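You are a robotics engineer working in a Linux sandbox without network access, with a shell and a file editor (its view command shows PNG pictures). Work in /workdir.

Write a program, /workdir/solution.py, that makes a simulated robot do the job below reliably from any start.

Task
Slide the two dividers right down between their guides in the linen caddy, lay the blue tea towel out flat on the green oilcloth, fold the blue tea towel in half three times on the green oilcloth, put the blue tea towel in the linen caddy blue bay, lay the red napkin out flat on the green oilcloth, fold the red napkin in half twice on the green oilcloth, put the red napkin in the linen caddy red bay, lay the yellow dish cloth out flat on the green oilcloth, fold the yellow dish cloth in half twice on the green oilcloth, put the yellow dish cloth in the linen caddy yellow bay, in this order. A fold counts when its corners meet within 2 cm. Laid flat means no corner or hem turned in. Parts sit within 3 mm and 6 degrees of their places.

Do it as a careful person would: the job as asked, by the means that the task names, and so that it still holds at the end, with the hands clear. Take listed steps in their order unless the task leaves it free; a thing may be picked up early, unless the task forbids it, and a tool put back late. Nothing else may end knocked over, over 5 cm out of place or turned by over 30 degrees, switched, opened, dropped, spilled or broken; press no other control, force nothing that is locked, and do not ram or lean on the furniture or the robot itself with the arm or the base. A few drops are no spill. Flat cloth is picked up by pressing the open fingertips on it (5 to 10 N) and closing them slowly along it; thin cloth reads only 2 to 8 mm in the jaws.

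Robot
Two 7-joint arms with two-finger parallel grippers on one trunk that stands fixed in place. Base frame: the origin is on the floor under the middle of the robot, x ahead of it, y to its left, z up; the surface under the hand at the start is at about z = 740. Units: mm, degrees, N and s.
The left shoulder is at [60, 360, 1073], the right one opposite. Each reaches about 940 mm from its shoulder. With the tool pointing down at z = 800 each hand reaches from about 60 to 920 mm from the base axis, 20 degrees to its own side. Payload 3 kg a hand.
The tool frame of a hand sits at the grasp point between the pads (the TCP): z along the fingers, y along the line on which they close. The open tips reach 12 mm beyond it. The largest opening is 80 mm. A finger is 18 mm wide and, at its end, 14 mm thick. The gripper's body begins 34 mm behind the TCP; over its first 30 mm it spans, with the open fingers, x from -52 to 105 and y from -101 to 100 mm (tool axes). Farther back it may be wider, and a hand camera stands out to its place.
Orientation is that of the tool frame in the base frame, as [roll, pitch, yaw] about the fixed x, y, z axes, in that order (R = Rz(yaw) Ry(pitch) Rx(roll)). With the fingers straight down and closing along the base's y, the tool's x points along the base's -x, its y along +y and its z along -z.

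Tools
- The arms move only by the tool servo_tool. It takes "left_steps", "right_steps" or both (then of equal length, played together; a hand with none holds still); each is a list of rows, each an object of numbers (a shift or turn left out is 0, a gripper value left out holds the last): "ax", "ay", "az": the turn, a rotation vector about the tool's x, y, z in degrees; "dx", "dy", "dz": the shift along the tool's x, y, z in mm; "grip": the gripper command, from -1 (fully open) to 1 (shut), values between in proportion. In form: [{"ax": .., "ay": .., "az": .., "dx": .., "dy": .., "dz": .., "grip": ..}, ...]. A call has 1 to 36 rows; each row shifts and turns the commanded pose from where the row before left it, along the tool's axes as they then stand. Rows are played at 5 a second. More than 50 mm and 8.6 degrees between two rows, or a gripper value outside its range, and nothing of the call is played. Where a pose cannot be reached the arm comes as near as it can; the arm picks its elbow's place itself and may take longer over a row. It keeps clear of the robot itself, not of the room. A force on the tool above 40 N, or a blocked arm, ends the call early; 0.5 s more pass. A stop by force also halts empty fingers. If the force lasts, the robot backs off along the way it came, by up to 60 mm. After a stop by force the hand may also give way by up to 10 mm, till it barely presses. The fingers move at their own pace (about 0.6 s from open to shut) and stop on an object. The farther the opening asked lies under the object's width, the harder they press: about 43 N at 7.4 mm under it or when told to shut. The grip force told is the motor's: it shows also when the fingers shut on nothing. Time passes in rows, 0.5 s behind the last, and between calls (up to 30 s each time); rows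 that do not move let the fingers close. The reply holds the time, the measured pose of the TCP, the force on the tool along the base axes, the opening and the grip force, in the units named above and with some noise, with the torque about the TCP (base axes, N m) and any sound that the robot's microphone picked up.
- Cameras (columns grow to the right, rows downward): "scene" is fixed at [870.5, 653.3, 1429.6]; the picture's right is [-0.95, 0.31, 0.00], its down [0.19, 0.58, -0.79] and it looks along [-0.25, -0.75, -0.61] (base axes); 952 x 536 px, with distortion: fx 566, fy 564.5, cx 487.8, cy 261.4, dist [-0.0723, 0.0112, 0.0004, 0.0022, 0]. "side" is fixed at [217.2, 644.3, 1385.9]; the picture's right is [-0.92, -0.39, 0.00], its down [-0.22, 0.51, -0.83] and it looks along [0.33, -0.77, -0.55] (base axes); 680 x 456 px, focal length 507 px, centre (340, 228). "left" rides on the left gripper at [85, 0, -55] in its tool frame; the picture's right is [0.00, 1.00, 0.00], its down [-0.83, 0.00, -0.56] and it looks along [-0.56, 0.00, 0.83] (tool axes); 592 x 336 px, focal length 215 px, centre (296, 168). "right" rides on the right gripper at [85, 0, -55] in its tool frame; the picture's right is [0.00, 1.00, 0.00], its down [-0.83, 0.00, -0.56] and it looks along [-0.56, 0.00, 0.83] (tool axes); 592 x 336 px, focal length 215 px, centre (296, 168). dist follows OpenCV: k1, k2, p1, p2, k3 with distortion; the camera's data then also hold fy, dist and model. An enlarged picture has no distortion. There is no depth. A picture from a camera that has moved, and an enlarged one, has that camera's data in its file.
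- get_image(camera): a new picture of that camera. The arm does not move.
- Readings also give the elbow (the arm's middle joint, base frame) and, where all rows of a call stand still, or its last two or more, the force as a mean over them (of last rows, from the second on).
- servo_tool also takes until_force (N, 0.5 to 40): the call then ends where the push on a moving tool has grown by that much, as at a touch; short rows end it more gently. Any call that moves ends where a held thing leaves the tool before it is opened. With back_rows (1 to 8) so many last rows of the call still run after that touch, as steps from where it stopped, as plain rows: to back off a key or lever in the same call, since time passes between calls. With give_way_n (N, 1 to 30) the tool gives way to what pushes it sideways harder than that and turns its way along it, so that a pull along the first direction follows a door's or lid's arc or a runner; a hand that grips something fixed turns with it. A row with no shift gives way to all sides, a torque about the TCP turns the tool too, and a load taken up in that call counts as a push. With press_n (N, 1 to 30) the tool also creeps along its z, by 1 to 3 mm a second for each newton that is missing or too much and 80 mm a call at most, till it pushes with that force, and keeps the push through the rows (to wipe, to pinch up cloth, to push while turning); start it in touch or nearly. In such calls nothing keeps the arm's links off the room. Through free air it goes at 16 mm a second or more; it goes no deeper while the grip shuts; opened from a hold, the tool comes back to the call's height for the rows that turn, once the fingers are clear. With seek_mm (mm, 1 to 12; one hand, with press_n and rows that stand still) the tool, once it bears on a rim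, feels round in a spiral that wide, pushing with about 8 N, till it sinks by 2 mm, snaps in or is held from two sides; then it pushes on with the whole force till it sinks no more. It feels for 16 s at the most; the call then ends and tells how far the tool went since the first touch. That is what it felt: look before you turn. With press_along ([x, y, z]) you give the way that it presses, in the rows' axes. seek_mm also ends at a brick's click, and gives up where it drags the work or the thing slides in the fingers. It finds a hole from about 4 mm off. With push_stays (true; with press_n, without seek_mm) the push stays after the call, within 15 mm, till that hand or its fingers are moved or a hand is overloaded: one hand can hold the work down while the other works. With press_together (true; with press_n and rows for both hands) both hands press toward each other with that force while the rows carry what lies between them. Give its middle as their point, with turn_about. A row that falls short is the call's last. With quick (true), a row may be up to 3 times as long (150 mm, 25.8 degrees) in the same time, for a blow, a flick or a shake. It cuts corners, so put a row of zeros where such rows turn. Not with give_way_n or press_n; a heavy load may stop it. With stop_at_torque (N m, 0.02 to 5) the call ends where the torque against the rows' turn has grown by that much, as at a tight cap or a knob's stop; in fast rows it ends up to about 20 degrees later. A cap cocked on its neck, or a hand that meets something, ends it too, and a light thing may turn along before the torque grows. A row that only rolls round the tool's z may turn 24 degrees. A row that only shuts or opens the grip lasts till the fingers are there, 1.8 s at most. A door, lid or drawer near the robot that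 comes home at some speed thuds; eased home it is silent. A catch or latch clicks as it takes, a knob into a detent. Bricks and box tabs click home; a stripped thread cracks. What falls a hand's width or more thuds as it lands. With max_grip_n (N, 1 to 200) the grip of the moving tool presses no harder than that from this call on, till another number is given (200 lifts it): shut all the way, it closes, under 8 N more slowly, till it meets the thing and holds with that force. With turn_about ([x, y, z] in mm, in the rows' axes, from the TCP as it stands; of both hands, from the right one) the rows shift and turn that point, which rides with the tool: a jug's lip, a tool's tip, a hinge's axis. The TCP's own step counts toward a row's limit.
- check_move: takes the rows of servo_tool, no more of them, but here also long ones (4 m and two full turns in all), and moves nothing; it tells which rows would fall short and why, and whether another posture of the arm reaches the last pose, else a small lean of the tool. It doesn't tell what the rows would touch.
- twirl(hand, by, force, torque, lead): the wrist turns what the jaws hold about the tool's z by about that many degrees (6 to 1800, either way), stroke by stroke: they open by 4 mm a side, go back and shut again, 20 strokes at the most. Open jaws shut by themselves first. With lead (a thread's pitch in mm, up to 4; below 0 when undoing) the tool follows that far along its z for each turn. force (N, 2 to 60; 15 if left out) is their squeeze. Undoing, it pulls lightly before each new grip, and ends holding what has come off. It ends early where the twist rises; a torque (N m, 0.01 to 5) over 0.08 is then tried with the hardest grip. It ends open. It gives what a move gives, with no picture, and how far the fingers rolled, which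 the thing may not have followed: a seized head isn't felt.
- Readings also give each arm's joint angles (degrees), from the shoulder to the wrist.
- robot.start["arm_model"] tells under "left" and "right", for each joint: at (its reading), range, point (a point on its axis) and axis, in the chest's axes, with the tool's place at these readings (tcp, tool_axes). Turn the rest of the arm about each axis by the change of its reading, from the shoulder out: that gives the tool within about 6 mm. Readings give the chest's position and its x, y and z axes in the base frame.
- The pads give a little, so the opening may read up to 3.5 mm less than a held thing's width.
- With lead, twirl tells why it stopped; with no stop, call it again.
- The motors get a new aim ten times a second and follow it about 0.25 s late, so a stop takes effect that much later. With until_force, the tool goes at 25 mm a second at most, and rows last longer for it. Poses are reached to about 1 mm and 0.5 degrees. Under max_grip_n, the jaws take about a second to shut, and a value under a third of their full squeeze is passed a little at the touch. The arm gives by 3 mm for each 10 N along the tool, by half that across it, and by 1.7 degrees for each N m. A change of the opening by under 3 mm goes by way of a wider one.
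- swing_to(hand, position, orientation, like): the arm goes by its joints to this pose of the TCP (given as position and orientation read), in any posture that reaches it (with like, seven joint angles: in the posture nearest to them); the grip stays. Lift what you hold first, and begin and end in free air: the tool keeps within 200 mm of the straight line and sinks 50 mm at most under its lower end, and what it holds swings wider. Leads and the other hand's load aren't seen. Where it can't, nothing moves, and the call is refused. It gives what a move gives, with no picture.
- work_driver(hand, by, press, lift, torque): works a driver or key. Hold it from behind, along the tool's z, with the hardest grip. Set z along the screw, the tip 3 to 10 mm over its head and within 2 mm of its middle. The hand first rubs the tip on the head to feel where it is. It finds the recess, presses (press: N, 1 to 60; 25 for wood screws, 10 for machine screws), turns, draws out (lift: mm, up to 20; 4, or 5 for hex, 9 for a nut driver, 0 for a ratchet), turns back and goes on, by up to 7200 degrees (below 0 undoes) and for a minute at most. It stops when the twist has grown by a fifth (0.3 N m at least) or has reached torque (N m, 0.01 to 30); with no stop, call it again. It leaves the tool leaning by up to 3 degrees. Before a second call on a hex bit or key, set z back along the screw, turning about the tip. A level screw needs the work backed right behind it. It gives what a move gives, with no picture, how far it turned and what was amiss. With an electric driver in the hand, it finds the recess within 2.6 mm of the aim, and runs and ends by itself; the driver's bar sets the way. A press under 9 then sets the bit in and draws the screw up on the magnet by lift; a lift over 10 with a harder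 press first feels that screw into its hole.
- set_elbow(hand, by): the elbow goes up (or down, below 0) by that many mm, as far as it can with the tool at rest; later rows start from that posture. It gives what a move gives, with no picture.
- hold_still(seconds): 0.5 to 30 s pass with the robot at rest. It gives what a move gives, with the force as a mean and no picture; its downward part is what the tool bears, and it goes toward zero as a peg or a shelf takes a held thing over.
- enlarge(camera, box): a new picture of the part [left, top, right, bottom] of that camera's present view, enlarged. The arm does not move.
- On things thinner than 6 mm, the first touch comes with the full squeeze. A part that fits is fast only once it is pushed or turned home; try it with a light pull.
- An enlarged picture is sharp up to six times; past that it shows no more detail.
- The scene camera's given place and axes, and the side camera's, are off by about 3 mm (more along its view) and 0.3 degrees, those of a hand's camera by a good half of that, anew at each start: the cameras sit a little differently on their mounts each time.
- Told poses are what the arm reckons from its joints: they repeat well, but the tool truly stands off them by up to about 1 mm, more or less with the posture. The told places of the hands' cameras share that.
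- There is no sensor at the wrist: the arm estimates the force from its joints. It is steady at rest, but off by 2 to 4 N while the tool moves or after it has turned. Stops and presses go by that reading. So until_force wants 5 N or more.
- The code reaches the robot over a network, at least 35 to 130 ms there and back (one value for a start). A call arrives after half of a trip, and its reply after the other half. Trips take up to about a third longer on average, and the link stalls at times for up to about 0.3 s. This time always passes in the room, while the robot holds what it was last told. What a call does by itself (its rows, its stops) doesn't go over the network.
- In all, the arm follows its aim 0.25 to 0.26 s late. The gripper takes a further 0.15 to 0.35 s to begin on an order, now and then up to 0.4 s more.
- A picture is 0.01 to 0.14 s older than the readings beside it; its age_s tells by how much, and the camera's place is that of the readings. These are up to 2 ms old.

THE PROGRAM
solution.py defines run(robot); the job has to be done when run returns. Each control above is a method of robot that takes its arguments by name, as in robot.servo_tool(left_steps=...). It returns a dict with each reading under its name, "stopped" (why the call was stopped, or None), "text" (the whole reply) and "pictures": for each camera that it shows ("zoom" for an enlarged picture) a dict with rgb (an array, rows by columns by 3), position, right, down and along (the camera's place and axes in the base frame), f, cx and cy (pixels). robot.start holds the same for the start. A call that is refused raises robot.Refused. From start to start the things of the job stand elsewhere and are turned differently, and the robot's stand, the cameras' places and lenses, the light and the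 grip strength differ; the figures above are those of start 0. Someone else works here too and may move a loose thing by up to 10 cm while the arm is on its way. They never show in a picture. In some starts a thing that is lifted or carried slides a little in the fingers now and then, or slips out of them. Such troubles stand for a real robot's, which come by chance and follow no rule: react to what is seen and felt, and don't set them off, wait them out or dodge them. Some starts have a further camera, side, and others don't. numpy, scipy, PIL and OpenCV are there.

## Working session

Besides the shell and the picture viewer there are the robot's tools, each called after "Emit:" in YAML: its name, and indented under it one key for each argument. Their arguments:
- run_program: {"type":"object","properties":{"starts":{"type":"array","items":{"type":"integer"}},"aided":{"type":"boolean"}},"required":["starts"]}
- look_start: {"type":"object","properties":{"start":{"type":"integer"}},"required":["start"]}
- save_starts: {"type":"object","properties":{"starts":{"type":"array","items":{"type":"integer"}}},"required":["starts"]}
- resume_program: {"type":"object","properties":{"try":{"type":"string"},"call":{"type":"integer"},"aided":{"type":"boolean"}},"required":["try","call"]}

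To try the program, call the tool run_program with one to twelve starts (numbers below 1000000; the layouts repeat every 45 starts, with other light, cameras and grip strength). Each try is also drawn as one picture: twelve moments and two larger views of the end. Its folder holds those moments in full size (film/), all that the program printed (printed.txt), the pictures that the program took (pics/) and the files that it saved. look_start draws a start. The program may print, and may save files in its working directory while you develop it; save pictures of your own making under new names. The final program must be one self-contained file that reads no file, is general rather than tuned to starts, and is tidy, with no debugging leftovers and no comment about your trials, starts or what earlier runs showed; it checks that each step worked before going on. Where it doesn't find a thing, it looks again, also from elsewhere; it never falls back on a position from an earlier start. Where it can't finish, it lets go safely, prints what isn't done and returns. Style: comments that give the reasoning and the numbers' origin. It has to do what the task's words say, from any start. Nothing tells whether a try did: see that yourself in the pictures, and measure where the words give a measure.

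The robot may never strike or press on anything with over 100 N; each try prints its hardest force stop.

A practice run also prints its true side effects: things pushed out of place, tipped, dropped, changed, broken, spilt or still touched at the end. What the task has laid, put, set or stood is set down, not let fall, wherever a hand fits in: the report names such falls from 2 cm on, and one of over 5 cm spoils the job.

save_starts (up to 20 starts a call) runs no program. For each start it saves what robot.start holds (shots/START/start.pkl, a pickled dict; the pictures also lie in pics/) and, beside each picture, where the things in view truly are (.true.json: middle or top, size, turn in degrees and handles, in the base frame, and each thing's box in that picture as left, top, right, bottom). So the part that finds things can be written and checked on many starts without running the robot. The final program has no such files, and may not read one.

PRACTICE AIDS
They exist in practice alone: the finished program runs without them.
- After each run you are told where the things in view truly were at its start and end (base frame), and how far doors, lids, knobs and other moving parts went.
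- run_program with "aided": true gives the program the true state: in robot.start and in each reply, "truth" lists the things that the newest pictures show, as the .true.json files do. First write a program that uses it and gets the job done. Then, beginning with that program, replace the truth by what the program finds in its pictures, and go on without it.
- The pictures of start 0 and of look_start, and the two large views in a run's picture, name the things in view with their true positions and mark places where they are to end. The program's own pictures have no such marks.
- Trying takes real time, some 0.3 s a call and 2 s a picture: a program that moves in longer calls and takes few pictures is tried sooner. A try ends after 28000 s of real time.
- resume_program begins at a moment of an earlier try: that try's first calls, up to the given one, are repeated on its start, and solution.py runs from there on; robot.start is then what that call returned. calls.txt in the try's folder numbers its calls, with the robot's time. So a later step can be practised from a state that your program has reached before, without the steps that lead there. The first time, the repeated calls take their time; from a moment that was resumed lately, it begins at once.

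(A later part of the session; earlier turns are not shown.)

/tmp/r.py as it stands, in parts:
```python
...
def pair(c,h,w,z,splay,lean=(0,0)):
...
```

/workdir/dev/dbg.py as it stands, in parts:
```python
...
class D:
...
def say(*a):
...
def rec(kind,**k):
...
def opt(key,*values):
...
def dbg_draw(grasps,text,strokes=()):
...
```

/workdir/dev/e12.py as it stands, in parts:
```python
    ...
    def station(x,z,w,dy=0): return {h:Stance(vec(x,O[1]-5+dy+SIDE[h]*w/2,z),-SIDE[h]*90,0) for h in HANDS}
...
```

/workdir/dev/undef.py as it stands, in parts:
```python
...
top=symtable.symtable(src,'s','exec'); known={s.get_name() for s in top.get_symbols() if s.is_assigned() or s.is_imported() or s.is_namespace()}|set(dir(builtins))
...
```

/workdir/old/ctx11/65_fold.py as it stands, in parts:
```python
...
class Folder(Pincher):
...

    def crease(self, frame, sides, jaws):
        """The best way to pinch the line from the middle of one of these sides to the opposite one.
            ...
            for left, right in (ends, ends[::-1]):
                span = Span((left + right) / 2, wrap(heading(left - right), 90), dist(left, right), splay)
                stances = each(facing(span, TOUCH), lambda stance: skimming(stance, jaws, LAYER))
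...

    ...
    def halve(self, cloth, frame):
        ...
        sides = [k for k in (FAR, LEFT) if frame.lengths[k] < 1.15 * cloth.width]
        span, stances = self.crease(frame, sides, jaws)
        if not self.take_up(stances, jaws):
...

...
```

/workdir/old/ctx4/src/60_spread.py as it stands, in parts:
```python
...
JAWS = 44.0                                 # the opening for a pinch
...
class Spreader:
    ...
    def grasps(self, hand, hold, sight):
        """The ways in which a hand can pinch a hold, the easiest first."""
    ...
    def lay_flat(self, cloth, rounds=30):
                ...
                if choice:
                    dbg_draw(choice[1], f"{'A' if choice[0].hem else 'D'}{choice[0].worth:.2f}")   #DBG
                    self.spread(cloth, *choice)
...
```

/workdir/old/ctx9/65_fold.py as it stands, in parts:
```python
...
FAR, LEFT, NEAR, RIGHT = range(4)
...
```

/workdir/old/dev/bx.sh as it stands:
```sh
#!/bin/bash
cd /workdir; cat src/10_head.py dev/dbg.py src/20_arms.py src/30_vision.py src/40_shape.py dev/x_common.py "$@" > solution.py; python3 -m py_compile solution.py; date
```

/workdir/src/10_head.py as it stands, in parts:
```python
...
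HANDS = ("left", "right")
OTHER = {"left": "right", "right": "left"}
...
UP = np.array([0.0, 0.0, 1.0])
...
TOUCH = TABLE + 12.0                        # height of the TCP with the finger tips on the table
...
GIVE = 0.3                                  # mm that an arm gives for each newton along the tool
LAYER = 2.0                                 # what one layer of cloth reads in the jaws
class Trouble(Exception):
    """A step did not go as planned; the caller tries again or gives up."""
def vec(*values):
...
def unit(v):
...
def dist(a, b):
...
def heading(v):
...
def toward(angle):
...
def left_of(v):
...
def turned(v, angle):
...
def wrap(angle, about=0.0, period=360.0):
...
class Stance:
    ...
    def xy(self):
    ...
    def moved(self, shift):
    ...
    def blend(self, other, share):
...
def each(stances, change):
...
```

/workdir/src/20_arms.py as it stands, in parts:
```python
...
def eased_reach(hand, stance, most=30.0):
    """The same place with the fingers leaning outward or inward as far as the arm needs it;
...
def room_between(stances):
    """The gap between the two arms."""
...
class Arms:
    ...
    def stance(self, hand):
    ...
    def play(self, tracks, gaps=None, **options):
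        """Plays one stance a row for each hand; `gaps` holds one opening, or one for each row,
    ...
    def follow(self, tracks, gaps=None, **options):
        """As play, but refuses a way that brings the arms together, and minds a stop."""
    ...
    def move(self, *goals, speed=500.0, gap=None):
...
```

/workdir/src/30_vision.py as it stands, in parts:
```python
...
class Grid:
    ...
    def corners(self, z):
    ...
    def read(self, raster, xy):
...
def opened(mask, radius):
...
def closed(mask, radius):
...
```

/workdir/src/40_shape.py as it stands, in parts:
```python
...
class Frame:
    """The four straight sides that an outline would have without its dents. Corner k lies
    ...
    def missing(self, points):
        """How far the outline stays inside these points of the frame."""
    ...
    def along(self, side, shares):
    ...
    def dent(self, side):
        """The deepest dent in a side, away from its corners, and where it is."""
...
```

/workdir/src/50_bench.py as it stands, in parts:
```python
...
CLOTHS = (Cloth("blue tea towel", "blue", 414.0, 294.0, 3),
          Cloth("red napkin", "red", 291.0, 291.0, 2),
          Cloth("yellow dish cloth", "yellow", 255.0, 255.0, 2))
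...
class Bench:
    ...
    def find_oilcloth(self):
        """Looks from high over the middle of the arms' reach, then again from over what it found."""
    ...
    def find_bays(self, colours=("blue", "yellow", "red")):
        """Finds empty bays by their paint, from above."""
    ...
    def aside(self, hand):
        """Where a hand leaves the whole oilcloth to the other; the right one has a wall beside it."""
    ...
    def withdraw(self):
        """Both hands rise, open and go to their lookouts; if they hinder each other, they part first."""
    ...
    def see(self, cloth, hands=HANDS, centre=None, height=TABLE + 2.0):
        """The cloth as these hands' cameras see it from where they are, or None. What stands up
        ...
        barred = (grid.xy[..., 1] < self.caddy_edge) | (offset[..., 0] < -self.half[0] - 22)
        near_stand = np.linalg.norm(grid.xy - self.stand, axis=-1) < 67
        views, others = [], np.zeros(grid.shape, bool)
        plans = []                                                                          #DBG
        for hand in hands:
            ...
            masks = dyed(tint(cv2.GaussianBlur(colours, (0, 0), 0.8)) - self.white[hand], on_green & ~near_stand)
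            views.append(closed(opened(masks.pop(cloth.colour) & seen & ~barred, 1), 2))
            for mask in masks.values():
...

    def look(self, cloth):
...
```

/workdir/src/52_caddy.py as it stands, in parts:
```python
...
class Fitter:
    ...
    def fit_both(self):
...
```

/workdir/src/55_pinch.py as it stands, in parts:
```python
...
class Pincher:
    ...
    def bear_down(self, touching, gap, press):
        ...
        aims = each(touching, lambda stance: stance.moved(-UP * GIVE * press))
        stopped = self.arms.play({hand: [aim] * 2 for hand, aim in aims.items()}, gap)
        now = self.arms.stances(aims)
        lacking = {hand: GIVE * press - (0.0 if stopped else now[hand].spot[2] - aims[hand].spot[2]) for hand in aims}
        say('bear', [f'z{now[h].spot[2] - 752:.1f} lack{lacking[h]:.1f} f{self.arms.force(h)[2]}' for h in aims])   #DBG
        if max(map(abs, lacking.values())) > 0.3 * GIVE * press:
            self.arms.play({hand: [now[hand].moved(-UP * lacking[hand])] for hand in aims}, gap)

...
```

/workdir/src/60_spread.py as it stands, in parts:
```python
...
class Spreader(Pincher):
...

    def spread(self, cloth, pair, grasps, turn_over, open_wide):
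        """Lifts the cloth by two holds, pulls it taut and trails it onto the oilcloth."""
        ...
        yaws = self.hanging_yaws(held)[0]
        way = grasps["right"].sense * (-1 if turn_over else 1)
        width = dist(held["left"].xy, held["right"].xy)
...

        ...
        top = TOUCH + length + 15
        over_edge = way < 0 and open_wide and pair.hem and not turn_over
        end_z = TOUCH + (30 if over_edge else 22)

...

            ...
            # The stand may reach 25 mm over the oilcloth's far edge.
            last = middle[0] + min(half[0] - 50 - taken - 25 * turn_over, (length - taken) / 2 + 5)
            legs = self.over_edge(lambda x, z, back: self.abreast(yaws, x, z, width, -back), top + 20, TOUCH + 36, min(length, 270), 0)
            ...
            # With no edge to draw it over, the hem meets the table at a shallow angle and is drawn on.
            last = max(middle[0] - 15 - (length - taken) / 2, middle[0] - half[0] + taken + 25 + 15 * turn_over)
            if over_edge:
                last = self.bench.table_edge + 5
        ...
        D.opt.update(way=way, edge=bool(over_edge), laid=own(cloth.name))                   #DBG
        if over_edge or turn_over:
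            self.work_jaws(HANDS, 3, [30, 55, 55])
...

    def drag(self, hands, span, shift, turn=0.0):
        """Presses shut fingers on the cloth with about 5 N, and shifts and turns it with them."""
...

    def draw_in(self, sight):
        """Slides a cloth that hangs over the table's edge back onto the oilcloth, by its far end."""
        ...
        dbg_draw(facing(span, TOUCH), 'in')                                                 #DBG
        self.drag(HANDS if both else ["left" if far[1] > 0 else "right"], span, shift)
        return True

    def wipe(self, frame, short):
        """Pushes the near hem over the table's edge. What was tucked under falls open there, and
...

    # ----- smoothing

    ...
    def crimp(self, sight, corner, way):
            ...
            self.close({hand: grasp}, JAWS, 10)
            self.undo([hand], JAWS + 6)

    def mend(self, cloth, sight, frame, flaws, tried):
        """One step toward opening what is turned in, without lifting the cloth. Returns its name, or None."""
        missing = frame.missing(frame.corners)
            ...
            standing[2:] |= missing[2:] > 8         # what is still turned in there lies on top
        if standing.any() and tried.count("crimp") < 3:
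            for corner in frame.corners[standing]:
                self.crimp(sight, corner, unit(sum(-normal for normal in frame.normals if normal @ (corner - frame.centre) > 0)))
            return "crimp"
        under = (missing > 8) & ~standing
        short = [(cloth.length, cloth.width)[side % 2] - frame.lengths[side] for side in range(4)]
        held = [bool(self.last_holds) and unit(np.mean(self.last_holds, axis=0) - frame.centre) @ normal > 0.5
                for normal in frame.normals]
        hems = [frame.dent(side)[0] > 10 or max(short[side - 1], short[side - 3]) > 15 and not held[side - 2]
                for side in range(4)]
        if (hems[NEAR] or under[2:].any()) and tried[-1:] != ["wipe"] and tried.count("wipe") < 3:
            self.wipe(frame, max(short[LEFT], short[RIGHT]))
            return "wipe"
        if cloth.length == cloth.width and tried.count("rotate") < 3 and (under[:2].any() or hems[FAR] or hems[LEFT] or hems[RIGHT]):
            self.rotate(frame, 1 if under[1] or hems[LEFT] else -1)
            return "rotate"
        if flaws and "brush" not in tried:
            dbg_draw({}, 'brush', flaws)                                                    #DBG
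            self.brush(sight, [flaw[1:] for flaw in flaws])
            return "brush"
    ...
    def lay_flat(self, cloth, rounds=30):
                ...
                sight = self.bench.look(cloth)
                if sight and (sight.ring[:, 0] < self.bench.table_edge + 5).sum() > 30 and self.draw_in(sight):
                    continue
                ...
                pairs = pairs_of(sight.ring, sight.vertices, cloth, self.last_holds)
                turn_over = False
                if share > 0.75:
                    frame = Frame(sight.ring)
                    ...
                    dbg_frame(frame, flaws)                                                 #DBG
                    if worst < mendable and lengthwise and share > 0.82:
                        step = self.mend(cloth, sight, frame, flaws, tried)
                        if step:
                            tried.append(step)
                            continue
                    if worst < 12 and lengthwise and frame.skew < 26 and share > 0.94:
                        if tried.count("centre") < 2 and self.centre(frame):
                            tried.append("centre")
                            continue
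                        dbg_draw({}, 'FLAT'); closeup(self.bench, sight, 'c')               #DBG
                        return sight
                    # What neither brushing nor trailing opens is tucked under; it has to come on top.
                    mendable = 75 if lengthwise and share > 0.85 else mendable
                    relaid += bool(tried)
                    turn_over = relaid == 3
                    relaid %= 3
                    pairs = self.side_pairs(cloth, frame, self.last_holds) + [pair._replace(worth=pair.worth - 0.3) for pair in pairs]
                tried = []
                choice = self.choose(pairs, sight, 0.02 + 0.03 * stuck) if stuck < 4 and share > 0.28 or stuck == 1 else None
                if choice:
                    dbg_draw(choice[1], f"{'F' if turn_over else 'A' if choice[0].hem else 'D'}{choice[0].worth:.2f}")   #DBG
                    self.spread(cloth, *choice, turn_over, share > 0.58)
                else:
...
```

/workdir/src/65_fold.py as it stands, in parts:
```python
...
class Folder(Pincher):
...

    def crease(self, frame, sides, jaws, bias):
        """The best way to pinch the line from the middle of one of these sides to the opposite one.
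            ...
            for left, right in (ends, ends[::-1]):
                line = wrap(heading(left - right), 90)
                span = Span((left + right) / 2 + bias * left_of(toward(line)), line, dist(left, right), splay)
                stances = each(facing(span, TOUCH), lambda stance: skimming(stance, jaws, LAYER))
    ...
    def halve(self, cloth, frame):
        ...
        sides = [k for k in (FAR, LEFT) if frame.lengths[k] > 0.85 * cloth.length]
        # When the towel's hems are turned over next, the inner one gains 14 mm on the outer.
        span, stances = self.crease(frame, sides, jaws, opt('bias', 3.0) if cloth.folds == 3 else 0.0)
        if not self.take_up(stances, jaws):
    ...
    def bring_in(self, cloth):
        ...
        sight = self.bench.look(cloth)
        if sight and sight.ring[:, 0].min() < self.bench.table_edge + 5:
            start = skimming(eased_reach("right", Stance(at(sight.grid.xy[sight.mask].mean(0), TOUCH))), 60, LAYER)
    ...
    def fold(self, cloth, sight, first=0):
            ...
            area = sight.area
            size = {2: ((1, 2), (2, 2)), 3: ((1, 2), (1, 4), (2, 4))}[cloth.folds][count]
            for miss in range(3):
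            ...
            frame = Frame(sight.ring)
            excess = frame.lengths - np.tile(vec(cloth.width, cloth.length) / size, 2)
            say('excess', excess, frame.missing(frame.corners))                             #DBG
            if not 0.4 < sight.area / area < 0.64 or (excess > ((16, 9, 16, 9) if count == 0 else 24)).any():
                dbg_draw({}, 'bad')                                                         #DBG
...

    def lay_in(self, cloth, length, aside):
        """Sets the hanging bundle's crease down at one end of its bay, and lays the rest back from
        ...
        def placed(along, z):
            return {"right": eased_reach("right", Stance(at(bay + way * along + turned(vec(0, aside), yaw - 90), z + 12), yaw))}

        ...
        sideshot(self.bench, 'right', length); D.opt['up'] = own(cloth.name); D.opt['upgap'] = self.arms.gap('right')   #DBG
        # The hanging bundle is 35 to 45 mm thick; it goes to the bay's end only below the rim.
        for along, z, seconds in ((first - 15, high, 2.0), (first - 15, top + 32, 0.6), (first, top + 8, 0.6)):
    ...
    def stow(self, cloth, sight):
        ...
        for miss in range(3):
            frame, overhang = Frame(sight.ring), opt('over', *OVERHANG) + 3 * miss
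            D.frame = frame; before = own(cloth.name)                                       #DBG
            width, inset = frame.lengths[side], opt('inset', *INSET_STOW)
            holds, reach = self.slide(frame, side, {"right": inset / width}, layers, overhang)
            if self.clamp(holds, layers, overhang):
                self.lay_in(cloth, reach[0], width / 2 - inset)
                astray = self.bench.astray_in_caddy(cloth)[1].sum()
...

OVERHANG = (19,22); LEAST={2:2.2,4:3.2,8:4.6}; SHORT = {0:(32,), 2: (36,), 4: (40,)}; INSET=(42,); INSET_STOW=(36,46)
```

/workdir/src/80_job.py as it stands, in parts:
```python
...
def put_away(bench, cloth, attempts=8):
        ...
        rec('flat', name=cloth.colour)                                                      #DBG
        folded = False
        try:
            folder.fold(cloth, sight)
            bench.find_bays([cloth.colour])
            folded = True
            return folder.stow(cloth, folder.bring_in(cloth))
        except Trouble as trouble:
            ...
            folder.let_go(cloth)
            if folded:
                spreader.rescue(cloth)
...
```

```bash
cd /workdir && mkdir -p old/ctx14 && cp src/*.py old/ctx14/ && python3 - <<'E'
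import re
def sub(path,a,b,n=1):
    s=open(path).read(); assert s.count(a)>=1,(path,a); open(path,'w').write(s.replace(a,b,n))
# gentle press
sub('src/55_pinch.py','''        stopped = self.arms.play({hand: [aim] * 2 for hand, aim in aims.items()}, gap)
        now = self.arms.stances(aims)
''','''        now = self.arms.stances(aims)
        stopped = self.arms.play({hand: [now[hand].blend(aim, share) for share in (0.3, 0.48, 0.64, 0.8, 1)]
                                  for hand, aim in aims.items()}, gap)
        now = self.arms.stances(aims)
''')
sub('src/55_pinch.py','''{hand: [now[hand].moved(-UP * lacking[hand])] for hand in aims}''','''{hand: [now[hand].moved(-UP * lacking[hand] * share) for share in (0.5, 1)] for hand in aims}''')
# the floor is no cloth
sub('src/50_bench.py','''        near_stand = np.linalg.norm(grid.xy - self.stand, axis=-1) < 67
''','''        near_stand = np.linalg.norm(grid.xy - self.stand, axis=-1) < 67
        on_table = grid.xy[..., 0] > self.table_edge + 2
''')
sub('src/50_bench.py','''            views.append(closed(opened(masks.pop(cloth.colour) & seen & ~barred, 1), 2))''','''            seen &= on_table
            views.append(closed(opened(masks.pop(cloth.colour) & seen & ~barred, 1), 2))''')
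sub('src/60_spread.py','''(sight.ring[:, 0] < self.bench.table_edge + 5).sum() > 30''','''(sight.ring[:, 0] < self.bench.table_edge + 7).sum() > 30''')
sub('src/65_fold.py','''sight.ring[:, 0].min() < self.bench.table_edge + 5''','''sight.ring[:, 0].min() < self.bench.table_edge + 7''')
s=open('src/60_spread.py').read()
a=s.index('    def drag(self'); b=s.index('    def draw_in(self')
s=s[:a]+'''    def drag(self, hands, span, *goals):
        """Presses shut fingers on the cloth with about 5 N, and takes it with them through the
        goals, each a middle and a heading for the line between the hands."""
        def touching(centre, line, splay):
            stances = facing(Span(centre, line, span.width, splay), TOUCH)
            return {hand: skimming(eased_reach(hand, stances[hand], 14), 0, LAYER) for hand in hands}

        way = [(span.centre, span.line)]
        for centre, line in goals:
            old_centre, old_line = way[-1]
            shares = np.linspace(0, 1, 3 + int(max(dist(centre, old_centre) / 24, abs(line - old_line) / 8)))[1:]
            way += [(old_centre + (centre - old_centre) * share, old_line + (line - old_line) * share) for share in shares]
        splay = 0
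        if len(hands) == 2:
            splay = next((splay for splay in range(0, 16, 3)
                          if min(room_between(touching(*place, splay)) for place in way) > 10), 15)
            self.swoop(touching(*way[0], splay), 0)
        else:
            self.arms.move({OTHER[hands[0]]: self.bench.aside(OTHER[hands[0]])},
                           *[each(touching(*way[0], 0), lambda stance: stance.moved(UP * rise)) for rise in (100, 25, 8)], speed=300, gap=0)
        depths = [-2.0, -0.5, 0.5] + [GIVE * 5] * len(way)
        stations = [each(touching(*place, splay), lambda stance: stance.moved(-UP * depth)) for place, depth in zip(3 * way[:1] + way, depths)]
        self.arms.follow({hand: [station[hand] for station in stations] for hand in hands})
        self.last_holds = [way[-1][0] + turned(xy - span.centre, way[-1][1] - span.line) for xy in self.last_holds]

'''+s[b:]
s=s.replace('''"right"], span, shift)''','''"right"], span, (span.centre + shift, span.line))''')
a=s.index('    def wipe(self'); b=s.index('    # ----- smoothing')
s=s[:a]+'''    def wipe(self, frame, flap):
        """Pushes the near hem over the table's edge and draws it back, twice. What was tucked under,
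        as far in as `flap`, falls open there and is stroked flat by the edge."""
        overhang = np.clip(flap + 50, 70, 125)
        out, inset, depth = frame.normals[NEAR], overhang + 35, frame.lengths[[LEFT, RIGHT]].max()
        span = Span(frame.along(NEAR, [0.5])[0] - out * inset, wrap(heading(out) - 90, 90), min(frame.lengths[NEAR] - 50, 270), 0)
        brink = vec(self.bench.table_edge + 35, self.bench.middle[1] - 2)
        home = vec(self.bench.middle[0] - 10 - depth / 2 + inset, brink[1])
        dbg_draw(facing(span, TOUCH), 'wipe')                                               #DBG
        self.drag(HANDS, span, *[(centre, 90) for centre in (brink, brink, brink + (overhang, 0), brink, brink, home)])
        self.last_holds = []

    def rotate(self, frame, sense, quarters):
        """Turns the cloth by quarters, anticlockwise if `sense` is 1, where its corners sweep clear
        of the caddy and the stand."""
        pivot = self.bench.middle - ((50, 10) if quarters == 1 else (70, -4))
        across = wrap(heading(frame.normals[LEFT]), 90)
        span = Span(frame.centre, across - 45 * sense, 0.98 * frame.lengths.min(), 0)
        dbg_draw(facing(span, TOUCH), 'rot')                                                #DBG
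        for quarter in range(quarters):
            if quarter:
                self.arms.move(each(self.arms.stances(), lambda stance: stance.moved(UP * 60)), speed=200)
                span = span._replace(centre=pivot, line=90 - 45 * sense)
            self.drag(HANDS, span, *[(pivot, span.line)] * (quarters > 1), (pivot, 90 + 45 * sense))

    def centre(self, frame):
        """Slides a cloth that comes close to the oilcloth's rim to its middle. Tells whether it did."""
        if (np.abs(frame.corners - self.bench.middle) < self.bench.half - (4, 7)).all():
            return False
        span = Span(frame.centre, wrap(heading(frame.normals[LEFT]), 90), 230, 0)
        dbg_draw(facing(span, TOUCH), 'mid')                                                #DBG
        self.drag(HANDS, span, (self.bench.middle - (15, 0), 90))
        return True

'''+s[b:]
s=s.replace('''            self.undo([hand], JAWS + 6)

''','''            self.undo([hand], JAWS + 6)
        return bool(choices)

''')
a=s.index('        if standing.any() and'); b=s.index('        if flaws and "brush"')
s=s[:a]+'''        if standing.any() and tried.count("crimp") < 3:
            ways = [unit(-frame.normals[k] - frame.normals[k - 1]) for k in range(4)]
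            if any([self.crimp(sight, frame.corners[k], ways[k]) for k in np.flatnonzero(standing)]):
                return "crimp"
        under = (missing > 8) & ~standing | (missing > 16)
        short = [(cloth.length, cloth.width)[side % 2] - frame.lengths[side] for side in range(4)]
        # The hem that hung free in the last spreading is the sound one, as a rule.
        held = [bool(self.last_holds) and unit(np.mean(self.last_holds, axis=0) - frame.centre) @ normal > 0.5
                for normal in frame.normals]
        hems = [frame.dent(side)[0] > 10 or max(short[side - 1], short[side - 3]) > 15 and not held[side - 2]
                for side in range(4)]
        if (hems[NEAR] or under[2:].any()) and tried[-1:] != ["wipe"] and tried.count("wipe") < 3:
            self.wipe(frame, max(1.45 * missing[2:].max(), short[LEFT], short[RIGHT], 2 * frame.dent(NEAR)[0]))
            return "wipe"
        square = cloth.length == cloth.width
        if tried.count("rotate") < 1 + 2 * square and (under[:2].any() or hems[FAR] or square and (hems[LEFT] or hems[RIGHT])):
            self.rotate(frame, 1 if under[1] or hems[LEFT] else -1, 2 - square)
            return "rotate"
'''+s[b:]
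s=s.replace('''                    if worst < mendable and lengthwise and share > 0.82:
''','''                    if worst < mendable and lengthwise and share > 0.82:
                        if tried.count("centre") < 3 and self.centre(frame):
                            tried.append("centre")
                            continue
''')
s=s.replace('''                        if tried.count("centre") < 2 and self.centre(frame):
                            tried.append("centre")
                            continue
                        dbg_draw({}, 'FLAT')''','''                        dbg_draw({}, 'FLAT')''')
open('src/60_spread.py','w').write(s)
sub('src/65_fold.py','''            size = {2: ((1, 2), (2, 2)), 3: ((1, 2), (1, 4), (2, 4))}[cloth.folds][count]''','''            size = {2: ((1, 1 / 2), (1 / 2, 1 / 2)), 3: ((1, 1 / 2), (1, 1 / 4), (1 / 2, 1 / 4))}[cloth.folds][count] * vec(cloth.width, cloth.length)''')
sub('src/65_fold.py','''np.tile(vec(cloth.width, cloth.length) / size, 2)''','''np.tile(size[::-1] if count == 2 else size, 2)''')
sub('src/65_fold.py','''        # When the towel's hems are turned over next, the inner one gains 14 mm on the outer.
        span, stances = self.crease(frame, sides, jaws, opt('bias', 3.0) if cloth.folds == 3 else 0.0)''','''        span, stances = self.crease(frame, sides, jaws)''')
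sub('src/65_fold.py','''def crease(self, frame, sides, jaws, bias):''','''def crease(self, frame, sides, jaws):''')
sub('src/65_fold.py','''                line = wrap(heading(left - right), 90)
                span = Span((left + right) / 2 + bias * left_of(toward(line)), line, dist(left, right), splay)''','''                span = Span((left + right) / 2, wrap(heading(left - right), 90), dist(left, right), splay)''')
E
cat /tmp/b.py; cat dev/e18.py; cat dev/bx.sh
```

```text
O=(571,-90)
def body(b,a,sp,fo):
    cloth=CLOTHS[0]; b.stand=vec(856,-154)
    s=b.look(cloth); s=fo.fold(cloth,s,0); fo.stow(cloth,s); b.withdraw()
def main(robot):
    b=Bench(robot); a=b.arms; sp=Spreader(b); fo=Folder(b); D.truth=robot.start.get('truth'); b.middle=vec(*O); b.half=vec(200,235); b.stand=b.middle+(300,-60); b.table_edge=b.middle[0]-215
    b.white={'left':vec(-0.22,-0.22),'right':vec(-0.27,-0.2)}
    C=b.middle+(83,-355); b.bays={'blue':Bay(C+(-178,0),vec(1,0),134),'yellow':Bay(C+(-18,0),vec(1,0),150),'red':Bay(C+(160,0),vec(1,0),170)}; D.scoop=0; D.jaws=44
    body(b,a,sp,fo)
def run(robot):
    try: main(robot)
    except Exception: say(traceback.format_exc())
O=(571,-90)
def one(b,fo,cloth,count,way,alone=False,turn=0,insets=(11,19)):
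    s=b.look(cloth); F=Frame(s.ring); D.frame=F; before=own(cloth.name)
    fo.halve(cloth,F,count,[np.argmax(np.dot(F.normals,way))],(0,0) if alone else insets,alone,turn); o=dict(D.opt); t=b.look(cloth); dbg_fold(b,cloth,t,F,2**count,o,before,s.area); return t
#!/bin/bash
cd /workdir; cat src/10_head.py dev/dbg.py src/[2-8]*.py "$@" > solution.py; python3 -m py_compile solution.py; date
```

```bash
cd /workdir && cat > /tmp/b.py <<'E'
O=(571,-90)
def body(b,a,sp,fo):
    global SHORT
    SHORT={0:(40,),2:(36,),4:(46,)}
    cloth=CLOTHS[0]; b.stand=vec(856,-154)
    s=b.look(cloth); D.frame=Frame(s.ring); sp.rotate(D.frame,1,2)
    s=b.look(cloth); D.frame=Frame(s.ring); sp.wipe(D.frame,70)
    s=b.look(cloth); D.frame=Frame(s.ring); dbg_draw({},'after')
    s=fo.fold(cloth,s,0); fo.stow(cloth,s); b.withdraw()
E
dev/bx.sh dev/e18.py /tmp/b.py; python3 dev/looks.py 068 400 '[sb]' 93 108
```

```text
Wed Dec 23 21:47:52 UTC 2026
```

View /workdir/view/a.png

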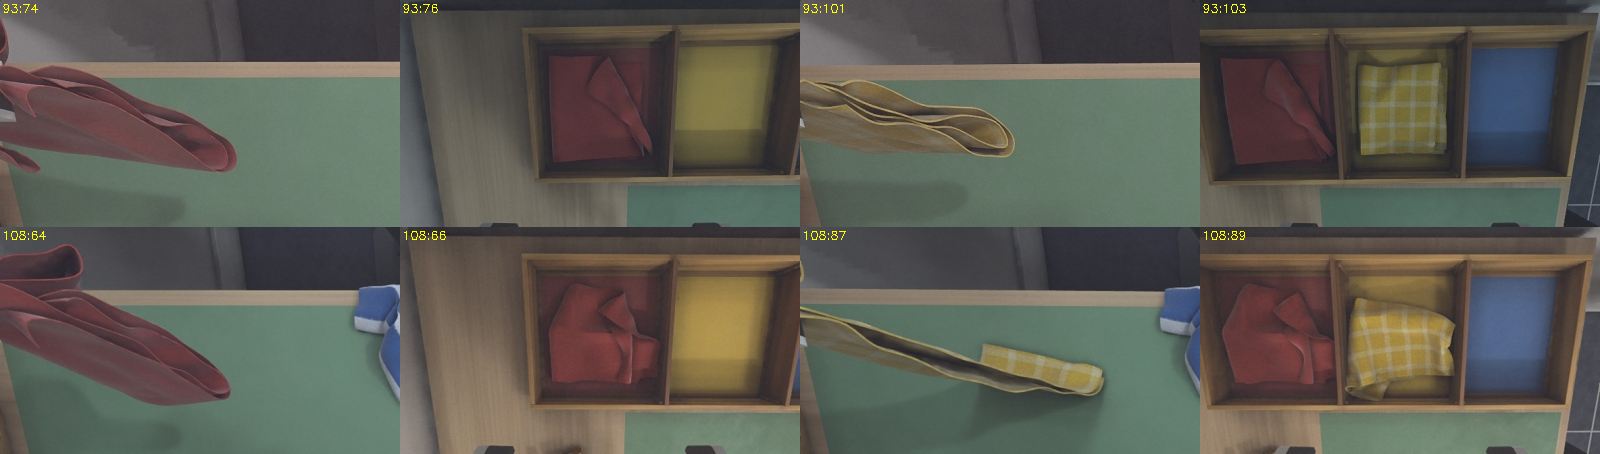

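Emit:
resume_program:
  try: "009_start3"
  call: 32
  aided: true

```text
start 3: the program ran to its end; ended at 201 s after 89 calls; force stops 0; side effects: none; picture: runs/069_start3/film.png
truly, at the start (base frame, mm): divider middle [853.0, -146.0, 769.0], turned 83.0 degrees; divider middle [902.0, -152.0, 769.0], turned 83.0 degrees; blue tea towel middle [644.0, -101.0, 758.0], its own corners [[604.0, -214.0, 742.0], [602.0, -99.0, 741.0], [692.0, -20.0, 741.0], [787.0, -167.0, 742.0]], 27% lying open; green oilcloth top [571.0, -90.0, 740.0], turned 90.0 degrees; linen caddy blue bay top [476.0, -445.0, 746.0], turned 90.0 degrees; red napkin middle [509.0, 199.0, 759.0], its own corners [[517.0, 115.0, 741.0], [598.0, 196.0, 768.0], [541.0, 328.0, 752.0], [432.0, 155.0, 741.0]], 28% lying open; linen caddy red bay top [814.0, -445.0, 746.0], turned 90.0 degrees; yellow dish cloth middle [739.0, 265.0, 754.0], its own corners [[854.0, 272.0, 753.0], [804.0, 287.0, 741.0], [624.0, 312.0, 741.0], [703.0, 159.0, 742.0]], 37% lying open; linen caddy yellow bay top [636.0, -445.0, 746.0], turned 90.0 degrees; linen caddy middle [654.0, -445.0, 762.0], turned -90.0 degrees; green baguette pizza middle [566.0, 461.0, 761.0], turned 88.0 degrees; serving board middle [566.0, 495.0, 746.0], turned 90.0 degrees; red baguette pizza middle [566.0, 529.0, 761.0], turned 93.0 degrees; divider stand middle [877.0, -149.0, 750.0], turned 83.0 degrees
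truly, at the end (base frame, mm): divider middle [852.0, -146.0, 769.0], turned 83.0 degrees; divider middle [902.0, -152.0, 769.0], turned 83.0 degrees; blue tea towel middle [467.0, -391.0, 757.0], its own corners [[491.0, -271.0, 749.0], [504.0, -270.0, 748.0], [545.0, -508.0, 749.0], [537.0, -517.0, 754.0]], 24% lying open; green oilcloth top [571.0, -90.0, 740.0], turned 90.0 degrees; linen caddy blue bay top [476.0, -445.0, 746.0], turned 90.0 degrees; red napkin middle [493.0, 192.0, 756.0], its own corners [[453.0, 117.0, 741.0], [615.0, 182.0, 741.0], [542.0, 328.0, 751.0], [405.0, 162.0, 741.0]], 34% lying open; linen caddy red bay top [814.0, -445.0, 746.0], turned 90.0 degrees; yellow dish cloth middle [739.0, 265.0, 754.0], its own corners [[854.0, 272.0, 753.0], [804.0, 287.0, 741.0], [624.0, 312.0, 741.0], [703.0, 159.0, 742.0]], 37% lying open; linen caddy yellow bay top [636.0, -445.0, 746.0], turned 90.0 degrees; linen caddy middle [654.0, -445.0, 762.0], turned -90.0 degrees; green baguette pizza middle [566.0, 461.0, 761.0], turned 88.0 degrees; serving board middle [566.0, 495.0, 746.0], turned 90.0 degrees; red baguette pizza middle [566.0, 529.0, 761.0], turned 93.0 degrees
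```

```bash
cd /workdir && cut -c1-200 runs/069_start3/log.txt; python3 dev/an71.py 069 b2,b4 slid,shut,laid,after; python3 dev/looks.py 069 330 '*' 3
```

```text
[2 t=0 r=1] look 1 0.96 own [[718,-295,756],[727,113,743],[436,101,741],[441,-302,744]] open 0.96 top 756.0
[2 t=0 r=1] act rot  [4. 7. 6. 4.]
[11 t=72 r=34] elbow left [20.3, 28.4, 2.3, 71.2, 7.3, 101.7, 22.7]
[12 t=74 r=35] elbow right [5.4, 18.4, 2.0, 86.3, 2.3, 98.1, 7.4]
[14 t=74 r=36] look 2 0.93 own [[394,127,756],[338,-271,718],[618,-295,741],[665,98,742]] open 0.96 top 756.0
[14 t=74 r=36] act wipe  [ 4.  7. 26.  3.]
[21 t=89 r=63] look 3 0.90 own [[434,137,749],[348,-230,680],[566,-329,741],[703,55,744]] open 0.93 top 755.0
[21 t=89 r=63] act after  [ 8.  7. 19. 44.]
[21 t=89 r=63] act M  [ 8.  7. 19. 44.]
[24 t=96 r=68] bear ['z2.2 lack-0.2 f5.7', 'z1.5 lack0.5 f6.0']
[25 t=105 r=84] pinch 46 ['l z2.0 g2.7 f7.3', 'r z1.5 g2.7 f5.3']
[32 t=120 r=114] elbow left [19.1, 28.7, 3.4, 70.8, 7.3, 101.8, 23.3]
[34 t=120 r=115] look 5 0.51 own [[460,58,741],[464,63,741],[464,-228,746],[461,-237,741]] open 0.51 top 750.0
[36 t=120 r=116] fold 1 [6, 9, 286, 291, 295, 300] 0.57
[36 t=120 r=116] excess [-0.1  1.1  7.6 -2.7] [0.  2.1 7.4 5.1]
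[36 t=120 r=116] act slide  [0. 2. 7. 5.]
[38 t=125 r=122] bear ['z2.2 lack0.8 f3.0']
[51 t=146 r=169] elbow left [18.9, 29.0, 3.8, 70.4, 6.9, 102.1, 22.9]
[53 t=146 r=170] look 13 0.28 own [[531,43,758],[542,52,752],[539,-231,743],[526,-241,749]] open 0.27 top 760.0
[55 t=146 r=171] fold 2 [14, 16, 274, 283, 284, 293] 0.54
[55 t=146 r=171] excess [ 7.4 12.2 10.4  1.7] [7.3 8.9 7.7 4.4]
[55 t=146 r=171] act slide  [7. 9. 8. 4.]
[57 t=150 r=176] bear ['z4.3 lack1.7 f2.6']
[69 t=170 r=225] look 19 0.14 own [[627,-130,744],[630,-144,742],[637,-147,744],[653,-130,741]] open 0.15 top 777.0
[71 t=170 r=226] fold 4 [8, 14, 20, 23, 26, 27] 0.52
[71 t=170 r=226] excess [ 9.8  9.1  9.  14.7] [15.5 19.2  4.1  5.7]
[71 t=170 r=226] act slide  [16. 19.  4.  6.]
[73 t=173 r=234] bear ['z8.4 lack3.6 f4.8']
[89 t=200 r=305] stow [8, 14, 20, 23, 26, 27] [12, 13, 242, 243, 249, 250] 6756
[89 t=200 r=305] Traceback (most recent call last):
  File "solution.py", line 2373, in run
    try: main(robot)
         ~~~~^^^^^^^
  File "solution.py", line 2371, in main
    body(b,a,sp,fo)
    ~~~~^^^^^^^^^^^
  File "solution.py", line 2387, in body
    s=fo.fold(cloth,s,0); fo.stow(cloth,s); b.withdraw()
                          ~~~~~~~^^^^^^^^^
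  File "solution.py", line 2336, in stow
    raise Trouble(f"the {cloth.name} hangs out of its bay")
<run_path>.Trouble: the blue tea towel hangs out of its bay

069:3 b 2 g [3.5, 2.7] ov 19 sh 40 reach [205.  -1.] L [301. 116. 304. 105.] e 16 293
     slid (-15,-150,-4) (-13,-141,0) (-13,145,-5) (-10,151,-2)
     shut (-13,-141,31) (-7,-133,36) (-7,126,36) (-8,136,41)
     laid (147,-143,49) (152,-135,49) (150,123,49) (153,133,52)
     afte (170,-152,9) (183,-142,3) (175,132,18) (186,141,12)
069:3 b 4 g [4.3] ov 19 sh 46 reach [  2. 303.] L [113. 156. 112. 162.] e 14 27
     slid (-5,-46,3) (-14,-31,9) (279,-42,12) (269,-30,19)
     shut (-6,-45,22) (1,-30,39) (272,-43,12) (262,-32,19)
     laid (246,-47,36) (253,-30,47) (271,-43,10) (264,-34,8)
     afte (281,-46,4) (297,-29,1) (274,-43,2) (271,-29,4)
```

View /workdir/view/a.png

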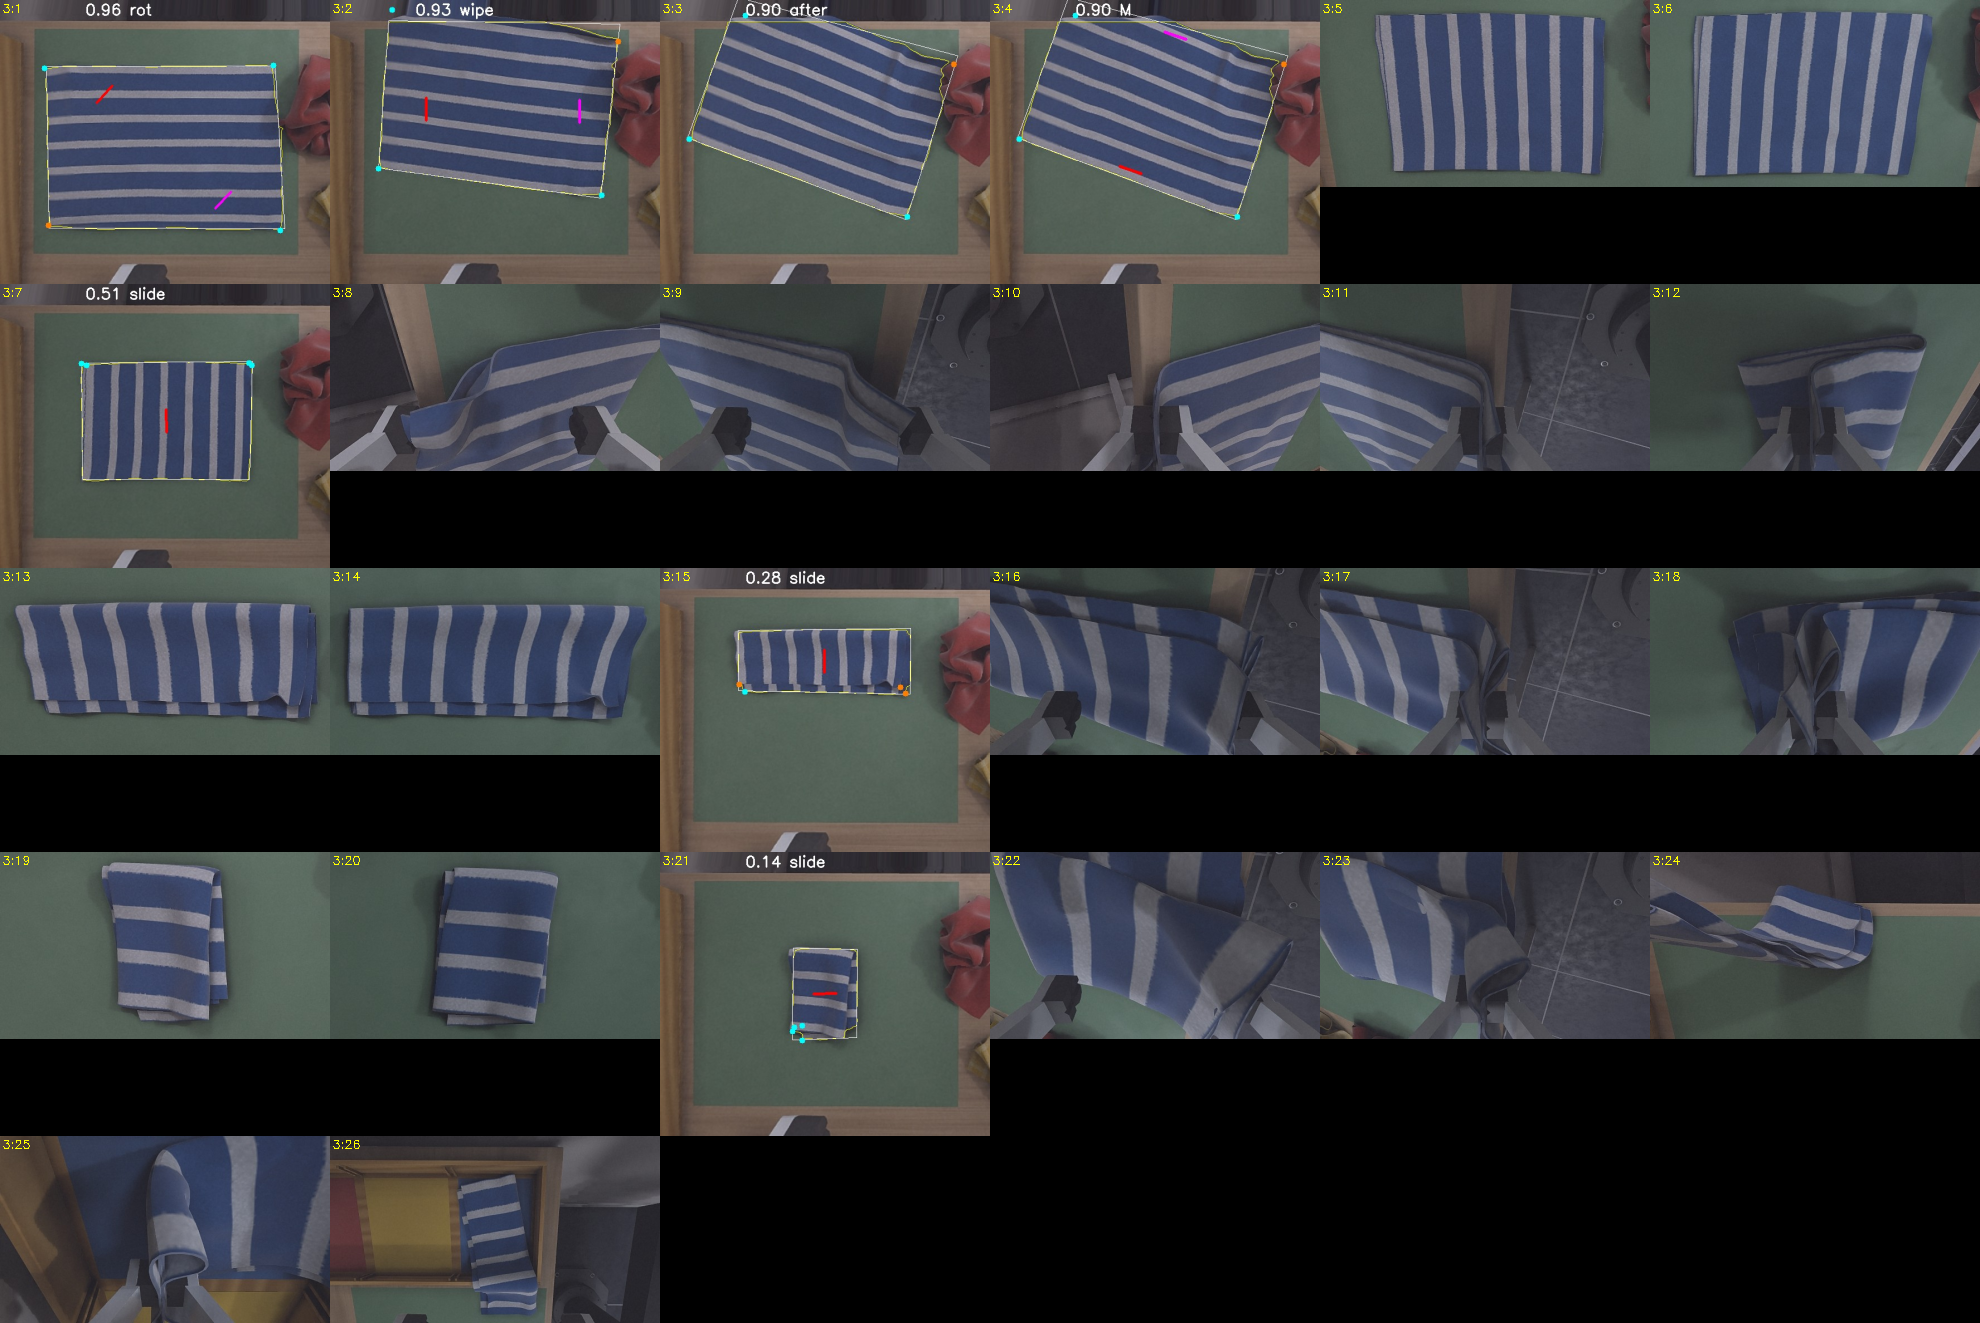

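```bash
cd /workdir && python3 - <<'E'
def sub(path,a,b,n=1):
    s=open(path).read(); assert s.count(a)>=1,(path,a); open(path,'w').write(s.replace(a,b,n))
P='src/60_spread.py'
sub(P,'with about 5 N, and takes','with about 10 N, and takes')
sub(P,'depths = [-2.0, -0.5, 0.5] + [GIVE * 5] * len(way)','depths = [-2.0, -0.6, 0.6, 1.8] + [GIVE * 10] * len(way)')
sub(P,'zip(3 * way[:1] + way, depths)','zip(4 * way[:1] + way, depths)')
sub(P,'''            self.drag(HANDS, span, *[(pivot, span.line)] * (quarters > 1), (pivot, 90 + 45 * sense))''','''            goals = [(pivot, span.line), (pivot, 90 + 45 * sense), (self.bench.middle - (25, 4), 90 + 45 * sense)]
            self.drag(HANDS, span, *(goals[1:2] if quarters == 1 else goals[quarter:quarter + 2]))''')
sub(P,'overhang = np.clip(flap + 50, 70, 125)','overhang = np.clip(flap + 50, 70, 115)')
sub(P,'def spread(self, cloth, pair, grasps, turn_over, open_wide):','def spread(self, cloth, pair, grasps, open_wide):')
sub(P,'way = grasps["right"].sense * (-1 if turn_over else 1)','way = grasps["right"].sense')
sub(P,' and pair.hem and not turn_over',' and pair.hem')
sub(P,' - 25 * turn_over','')
sub(P,' + 15 * turn_over','')
sub(P,'if over_edge or turn_over:','if over_edge:')
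sub(P,'''                turn_over = False
''','')
sub(P,'''                    # What neither brushing nor trailing opens is tucked under; it has to come on top.
''','')
sub(P,'''                    relaid += bool(tried)
                    turn_over = relaid == 3
                    relaid %= 3
                    pairs = self.side_pairs(cloth, frame, self.last_holds) + [pair._replace(worth=pair.worth - 0.3) for pair in pairs]
''','''                    relaid += 2 if tried else 1
                    pairs = self.side_pairs(cloth, frame, self.last_holds) + [pair._replace(worth=pair.worth - 0.3) for pair in pairs]
                    # What has outlasted all that is held in by its crease; the cloth is shaken up anew.
                    if relaid > 5:
                        pairs, relaid, mendable = [], 0, 45
''')
sub(P,'''f"{'F' if turn_over else 'A' if choice[0].hem else 'D'}''','''f"{'A' if choice[0].hem else 'D'}''')
sub(P,'self.spread(cloth, *choice, turn_over, share > 0.58)','self.spread(cloth, *choice, share > 0.58)')
F='src/65_fold.py'
sub(F,'''        # The hanging bundle is 35 to 45 mm thick;''','''        # Its lowest part hangs 68 mm over the table, and the left camera sees that displaced by 50 mm.
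        # If the clamp has missed some layers, they reach down to the table.
        sight = self.bench.see(cloth, ["left"])
        D.opt['reachdown'] = sight and sight.ring[:, 1].max() - self.arms.stance('right').spot[1] - inset   #DBG
        if sight and sight.ring[:, 1].max() > self.arms.stance("right").spot[1] + inset - 12:
            raise Trouble("the bundle fell open")
        # The hanging bundle is 35 to 45 mm thick;''')
sub(F,'def lay_in(self, cloth, length, aside):','def lay_in(self, cloth, length, width, inset):')
sub(F,'turned(vec(0, aside), yaw - 90)','turned(vec(0, width / 2 - inset), yaw - 90)')
sub(F,'self.lay_in(cloth, reach[0], width / 2 - inset)','self.lay_in(cloth, reach[0], width, inset)')
sub(F,"width, inset = frame.lengths[side], opt('inset', *INSET_STOW)","width, inset = frame.lengths[side], opt('inset', *INSET_STOW[cloth.colour])")
sub(F,"frame, overhang = Frame(sight.ring), opt('over', *OVERHANG) + 3 * miss","frame, overhang = Frame(sight.ring), opt('over', 22, 27) + 3 * miss")
sub(F,"(excess > ((16, 9, 16, 9) if count == 0 else 24)).any()","(excess > ((14, 9, 14, 9) if count == 0 else 28)).any()")
sub(F,"OVERHANG = (19,22); LEAST={2:2.2,4:3.2,8:4.6}; SHORT = {0:(32,), 2: (36,), 4: (40,)}; INSET=(42,); INSET_STOW=(36,46)",
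      "OVERHANG = (20,24); LEAST={2:1.9,4:3.2,8:4.6}; SHORT = {0:(39,), 2: (38,44), 4: (48,55)}; INSET=(42,); INSET_STOW={'blue':(42,),'red':(48,60),'yellow':(46,)}")
J='src/80_job.py'
sub(J,'''            folded = True
''','')
sub(J,'''        folded = False
''','''        folder.over_caddy = False
''')
sub(J,'if folded:','if folder.over_caddy:')
sub(F,'''        # The hanging bundle is 35 to 45 mm thick;''','''        self.over_caddy = True
        # The hanging bundle is 35 to 45 mm thick;''')
E
cat > dev/e21.py <<'E'
def main(robot):
    b=Bench(robot); sp=Spreader(b); D.truth=robot.start.get('truth'); b.find_oilcloth(); say('oil',b.middle,b.half,b.white)
    b.arms.move({'left':b.aside('left')}); b.find_bays(); Fitter(b).fit_both(); say('DONE dividers')
    for k,cloth in enumerate(CLOTHS+CLOTHS[:0:-1]):
        try:
            if D.t>TMAX: break
            if k>2: sp.rescue(cloth)
            put_away(b,cloth,ATT)
        except Exception as e:
            say('GIVEUP',e if isinstance(e,Trouble) else traceback.format_exc()); rec('giveup',name=cloth.colour,why=str(e),opt=D.opt); break
    b.withdraw()
TMAX=1130; D.cut=1250; ROUNDS=40; ATT=4
def run(robot):
    try: main(robot)
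    except Cut: say('CUT')
    except Exception: say(traceback.format_exc())
E
dev/bx.sh dev/e21.py; python3 dev/undef.py | grep -v "unused local"; sed -n '/def lay_in/,/def stow/p' src/65_fold.py
```

```text
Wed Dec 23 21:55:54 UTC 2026
unused methods []
unused globals ['dbg_turned', 'run']
unknown attrs []
    def lay_in(self, cloth, length, width, inset):
        """Sets the hanging bundle's crease down at one end of its bay, and lays the rest back from
        there. The hand holds it so far `aside` from its middle. The towel only fits crosswise."""
        bay, _, room = self.bench.bays[cloth.colour]
        yaw, way, first = (90, vec(1, 0), room / 2 - 4) if cloth.width / 2 < room else (0, vec(0, 1), PAINT_HALF)
        first = min(first, length / 2 + 12)
        # Past 32 mm to the right of the caddy's middle, the hand's body would come near the wall.
        last, low = max(first - length + 36, -32 if yaw == 0 else -first), FLOOR + 24 + 2 ** cloth.folds
        high, top = self.bench.HIGH_EDGE + length + 10, FLOOR + length - 12

        def placed(along, z):
            return {"right": eased_reach("right", Stance(at(bay + way * along + turned(vec(0, width / 2 - inset), yaw - 90), z + 12), yaw))}

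        self.arms.glide({"right": eased_reach("right", Stance(at(self.arms.stance("right").xy + (95, 0), high + 12), 90))}, 1.6)
        sideshot(self.bench, 'right', length); D.opt['up'] = own(cloth.name); D.opt['upgap'] = self.arms.gap('right')   #DBG
        # Its lowest part hangs 68 mm over the table, and the left camera sees that displaced by 50 mm.
        # If the clamp has missed some layers, they reach down to the table.
        sight = self.bench.see(cloth, ["left"])
        D.opt['reachdown'] = sight and sight.ring[:, 1].max() - self.arms.stance('right').spot[1] - inset   #DBG
        if sight and sight.ring[:, 1].max() > self.arms.stance("right").spot[1] + inset - 12:
            raise Trouble("the bundle fell open")
        self.over_caddy = True
        # The hanging bundle is 35 to 45 mm thick; it goes to the bay's end only below the rim.
        for along, z, seconds in ((first - 15, high, 2.0), (first - 15, top + 32, 0.6), (first, top + 8, 0.6)):
            self.arms.glide(placed(along, z), seconds)
        self.arms.trace(lambda share: placed(first + (last - first) * math.sin(share * math.pi / 2), low + (top - low)
                                             * math.cos(share * math.pi / 2) * (1 - 0.3 * math.sin(share * math.pi))), 1.8)
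        D.opt['laid'] = own(cloth.name); prof(self.bench)                                   #DBG
        if not self.holding("right"):
            raise Trouble("the cloth slipped out")
        self.arms.follow({"right": [placed(last, low + rise)["right"] for rise in (0, 0, 0, 0, 15, 40, 70)]}, 44)

    def stow(self, cloth, sight):
```

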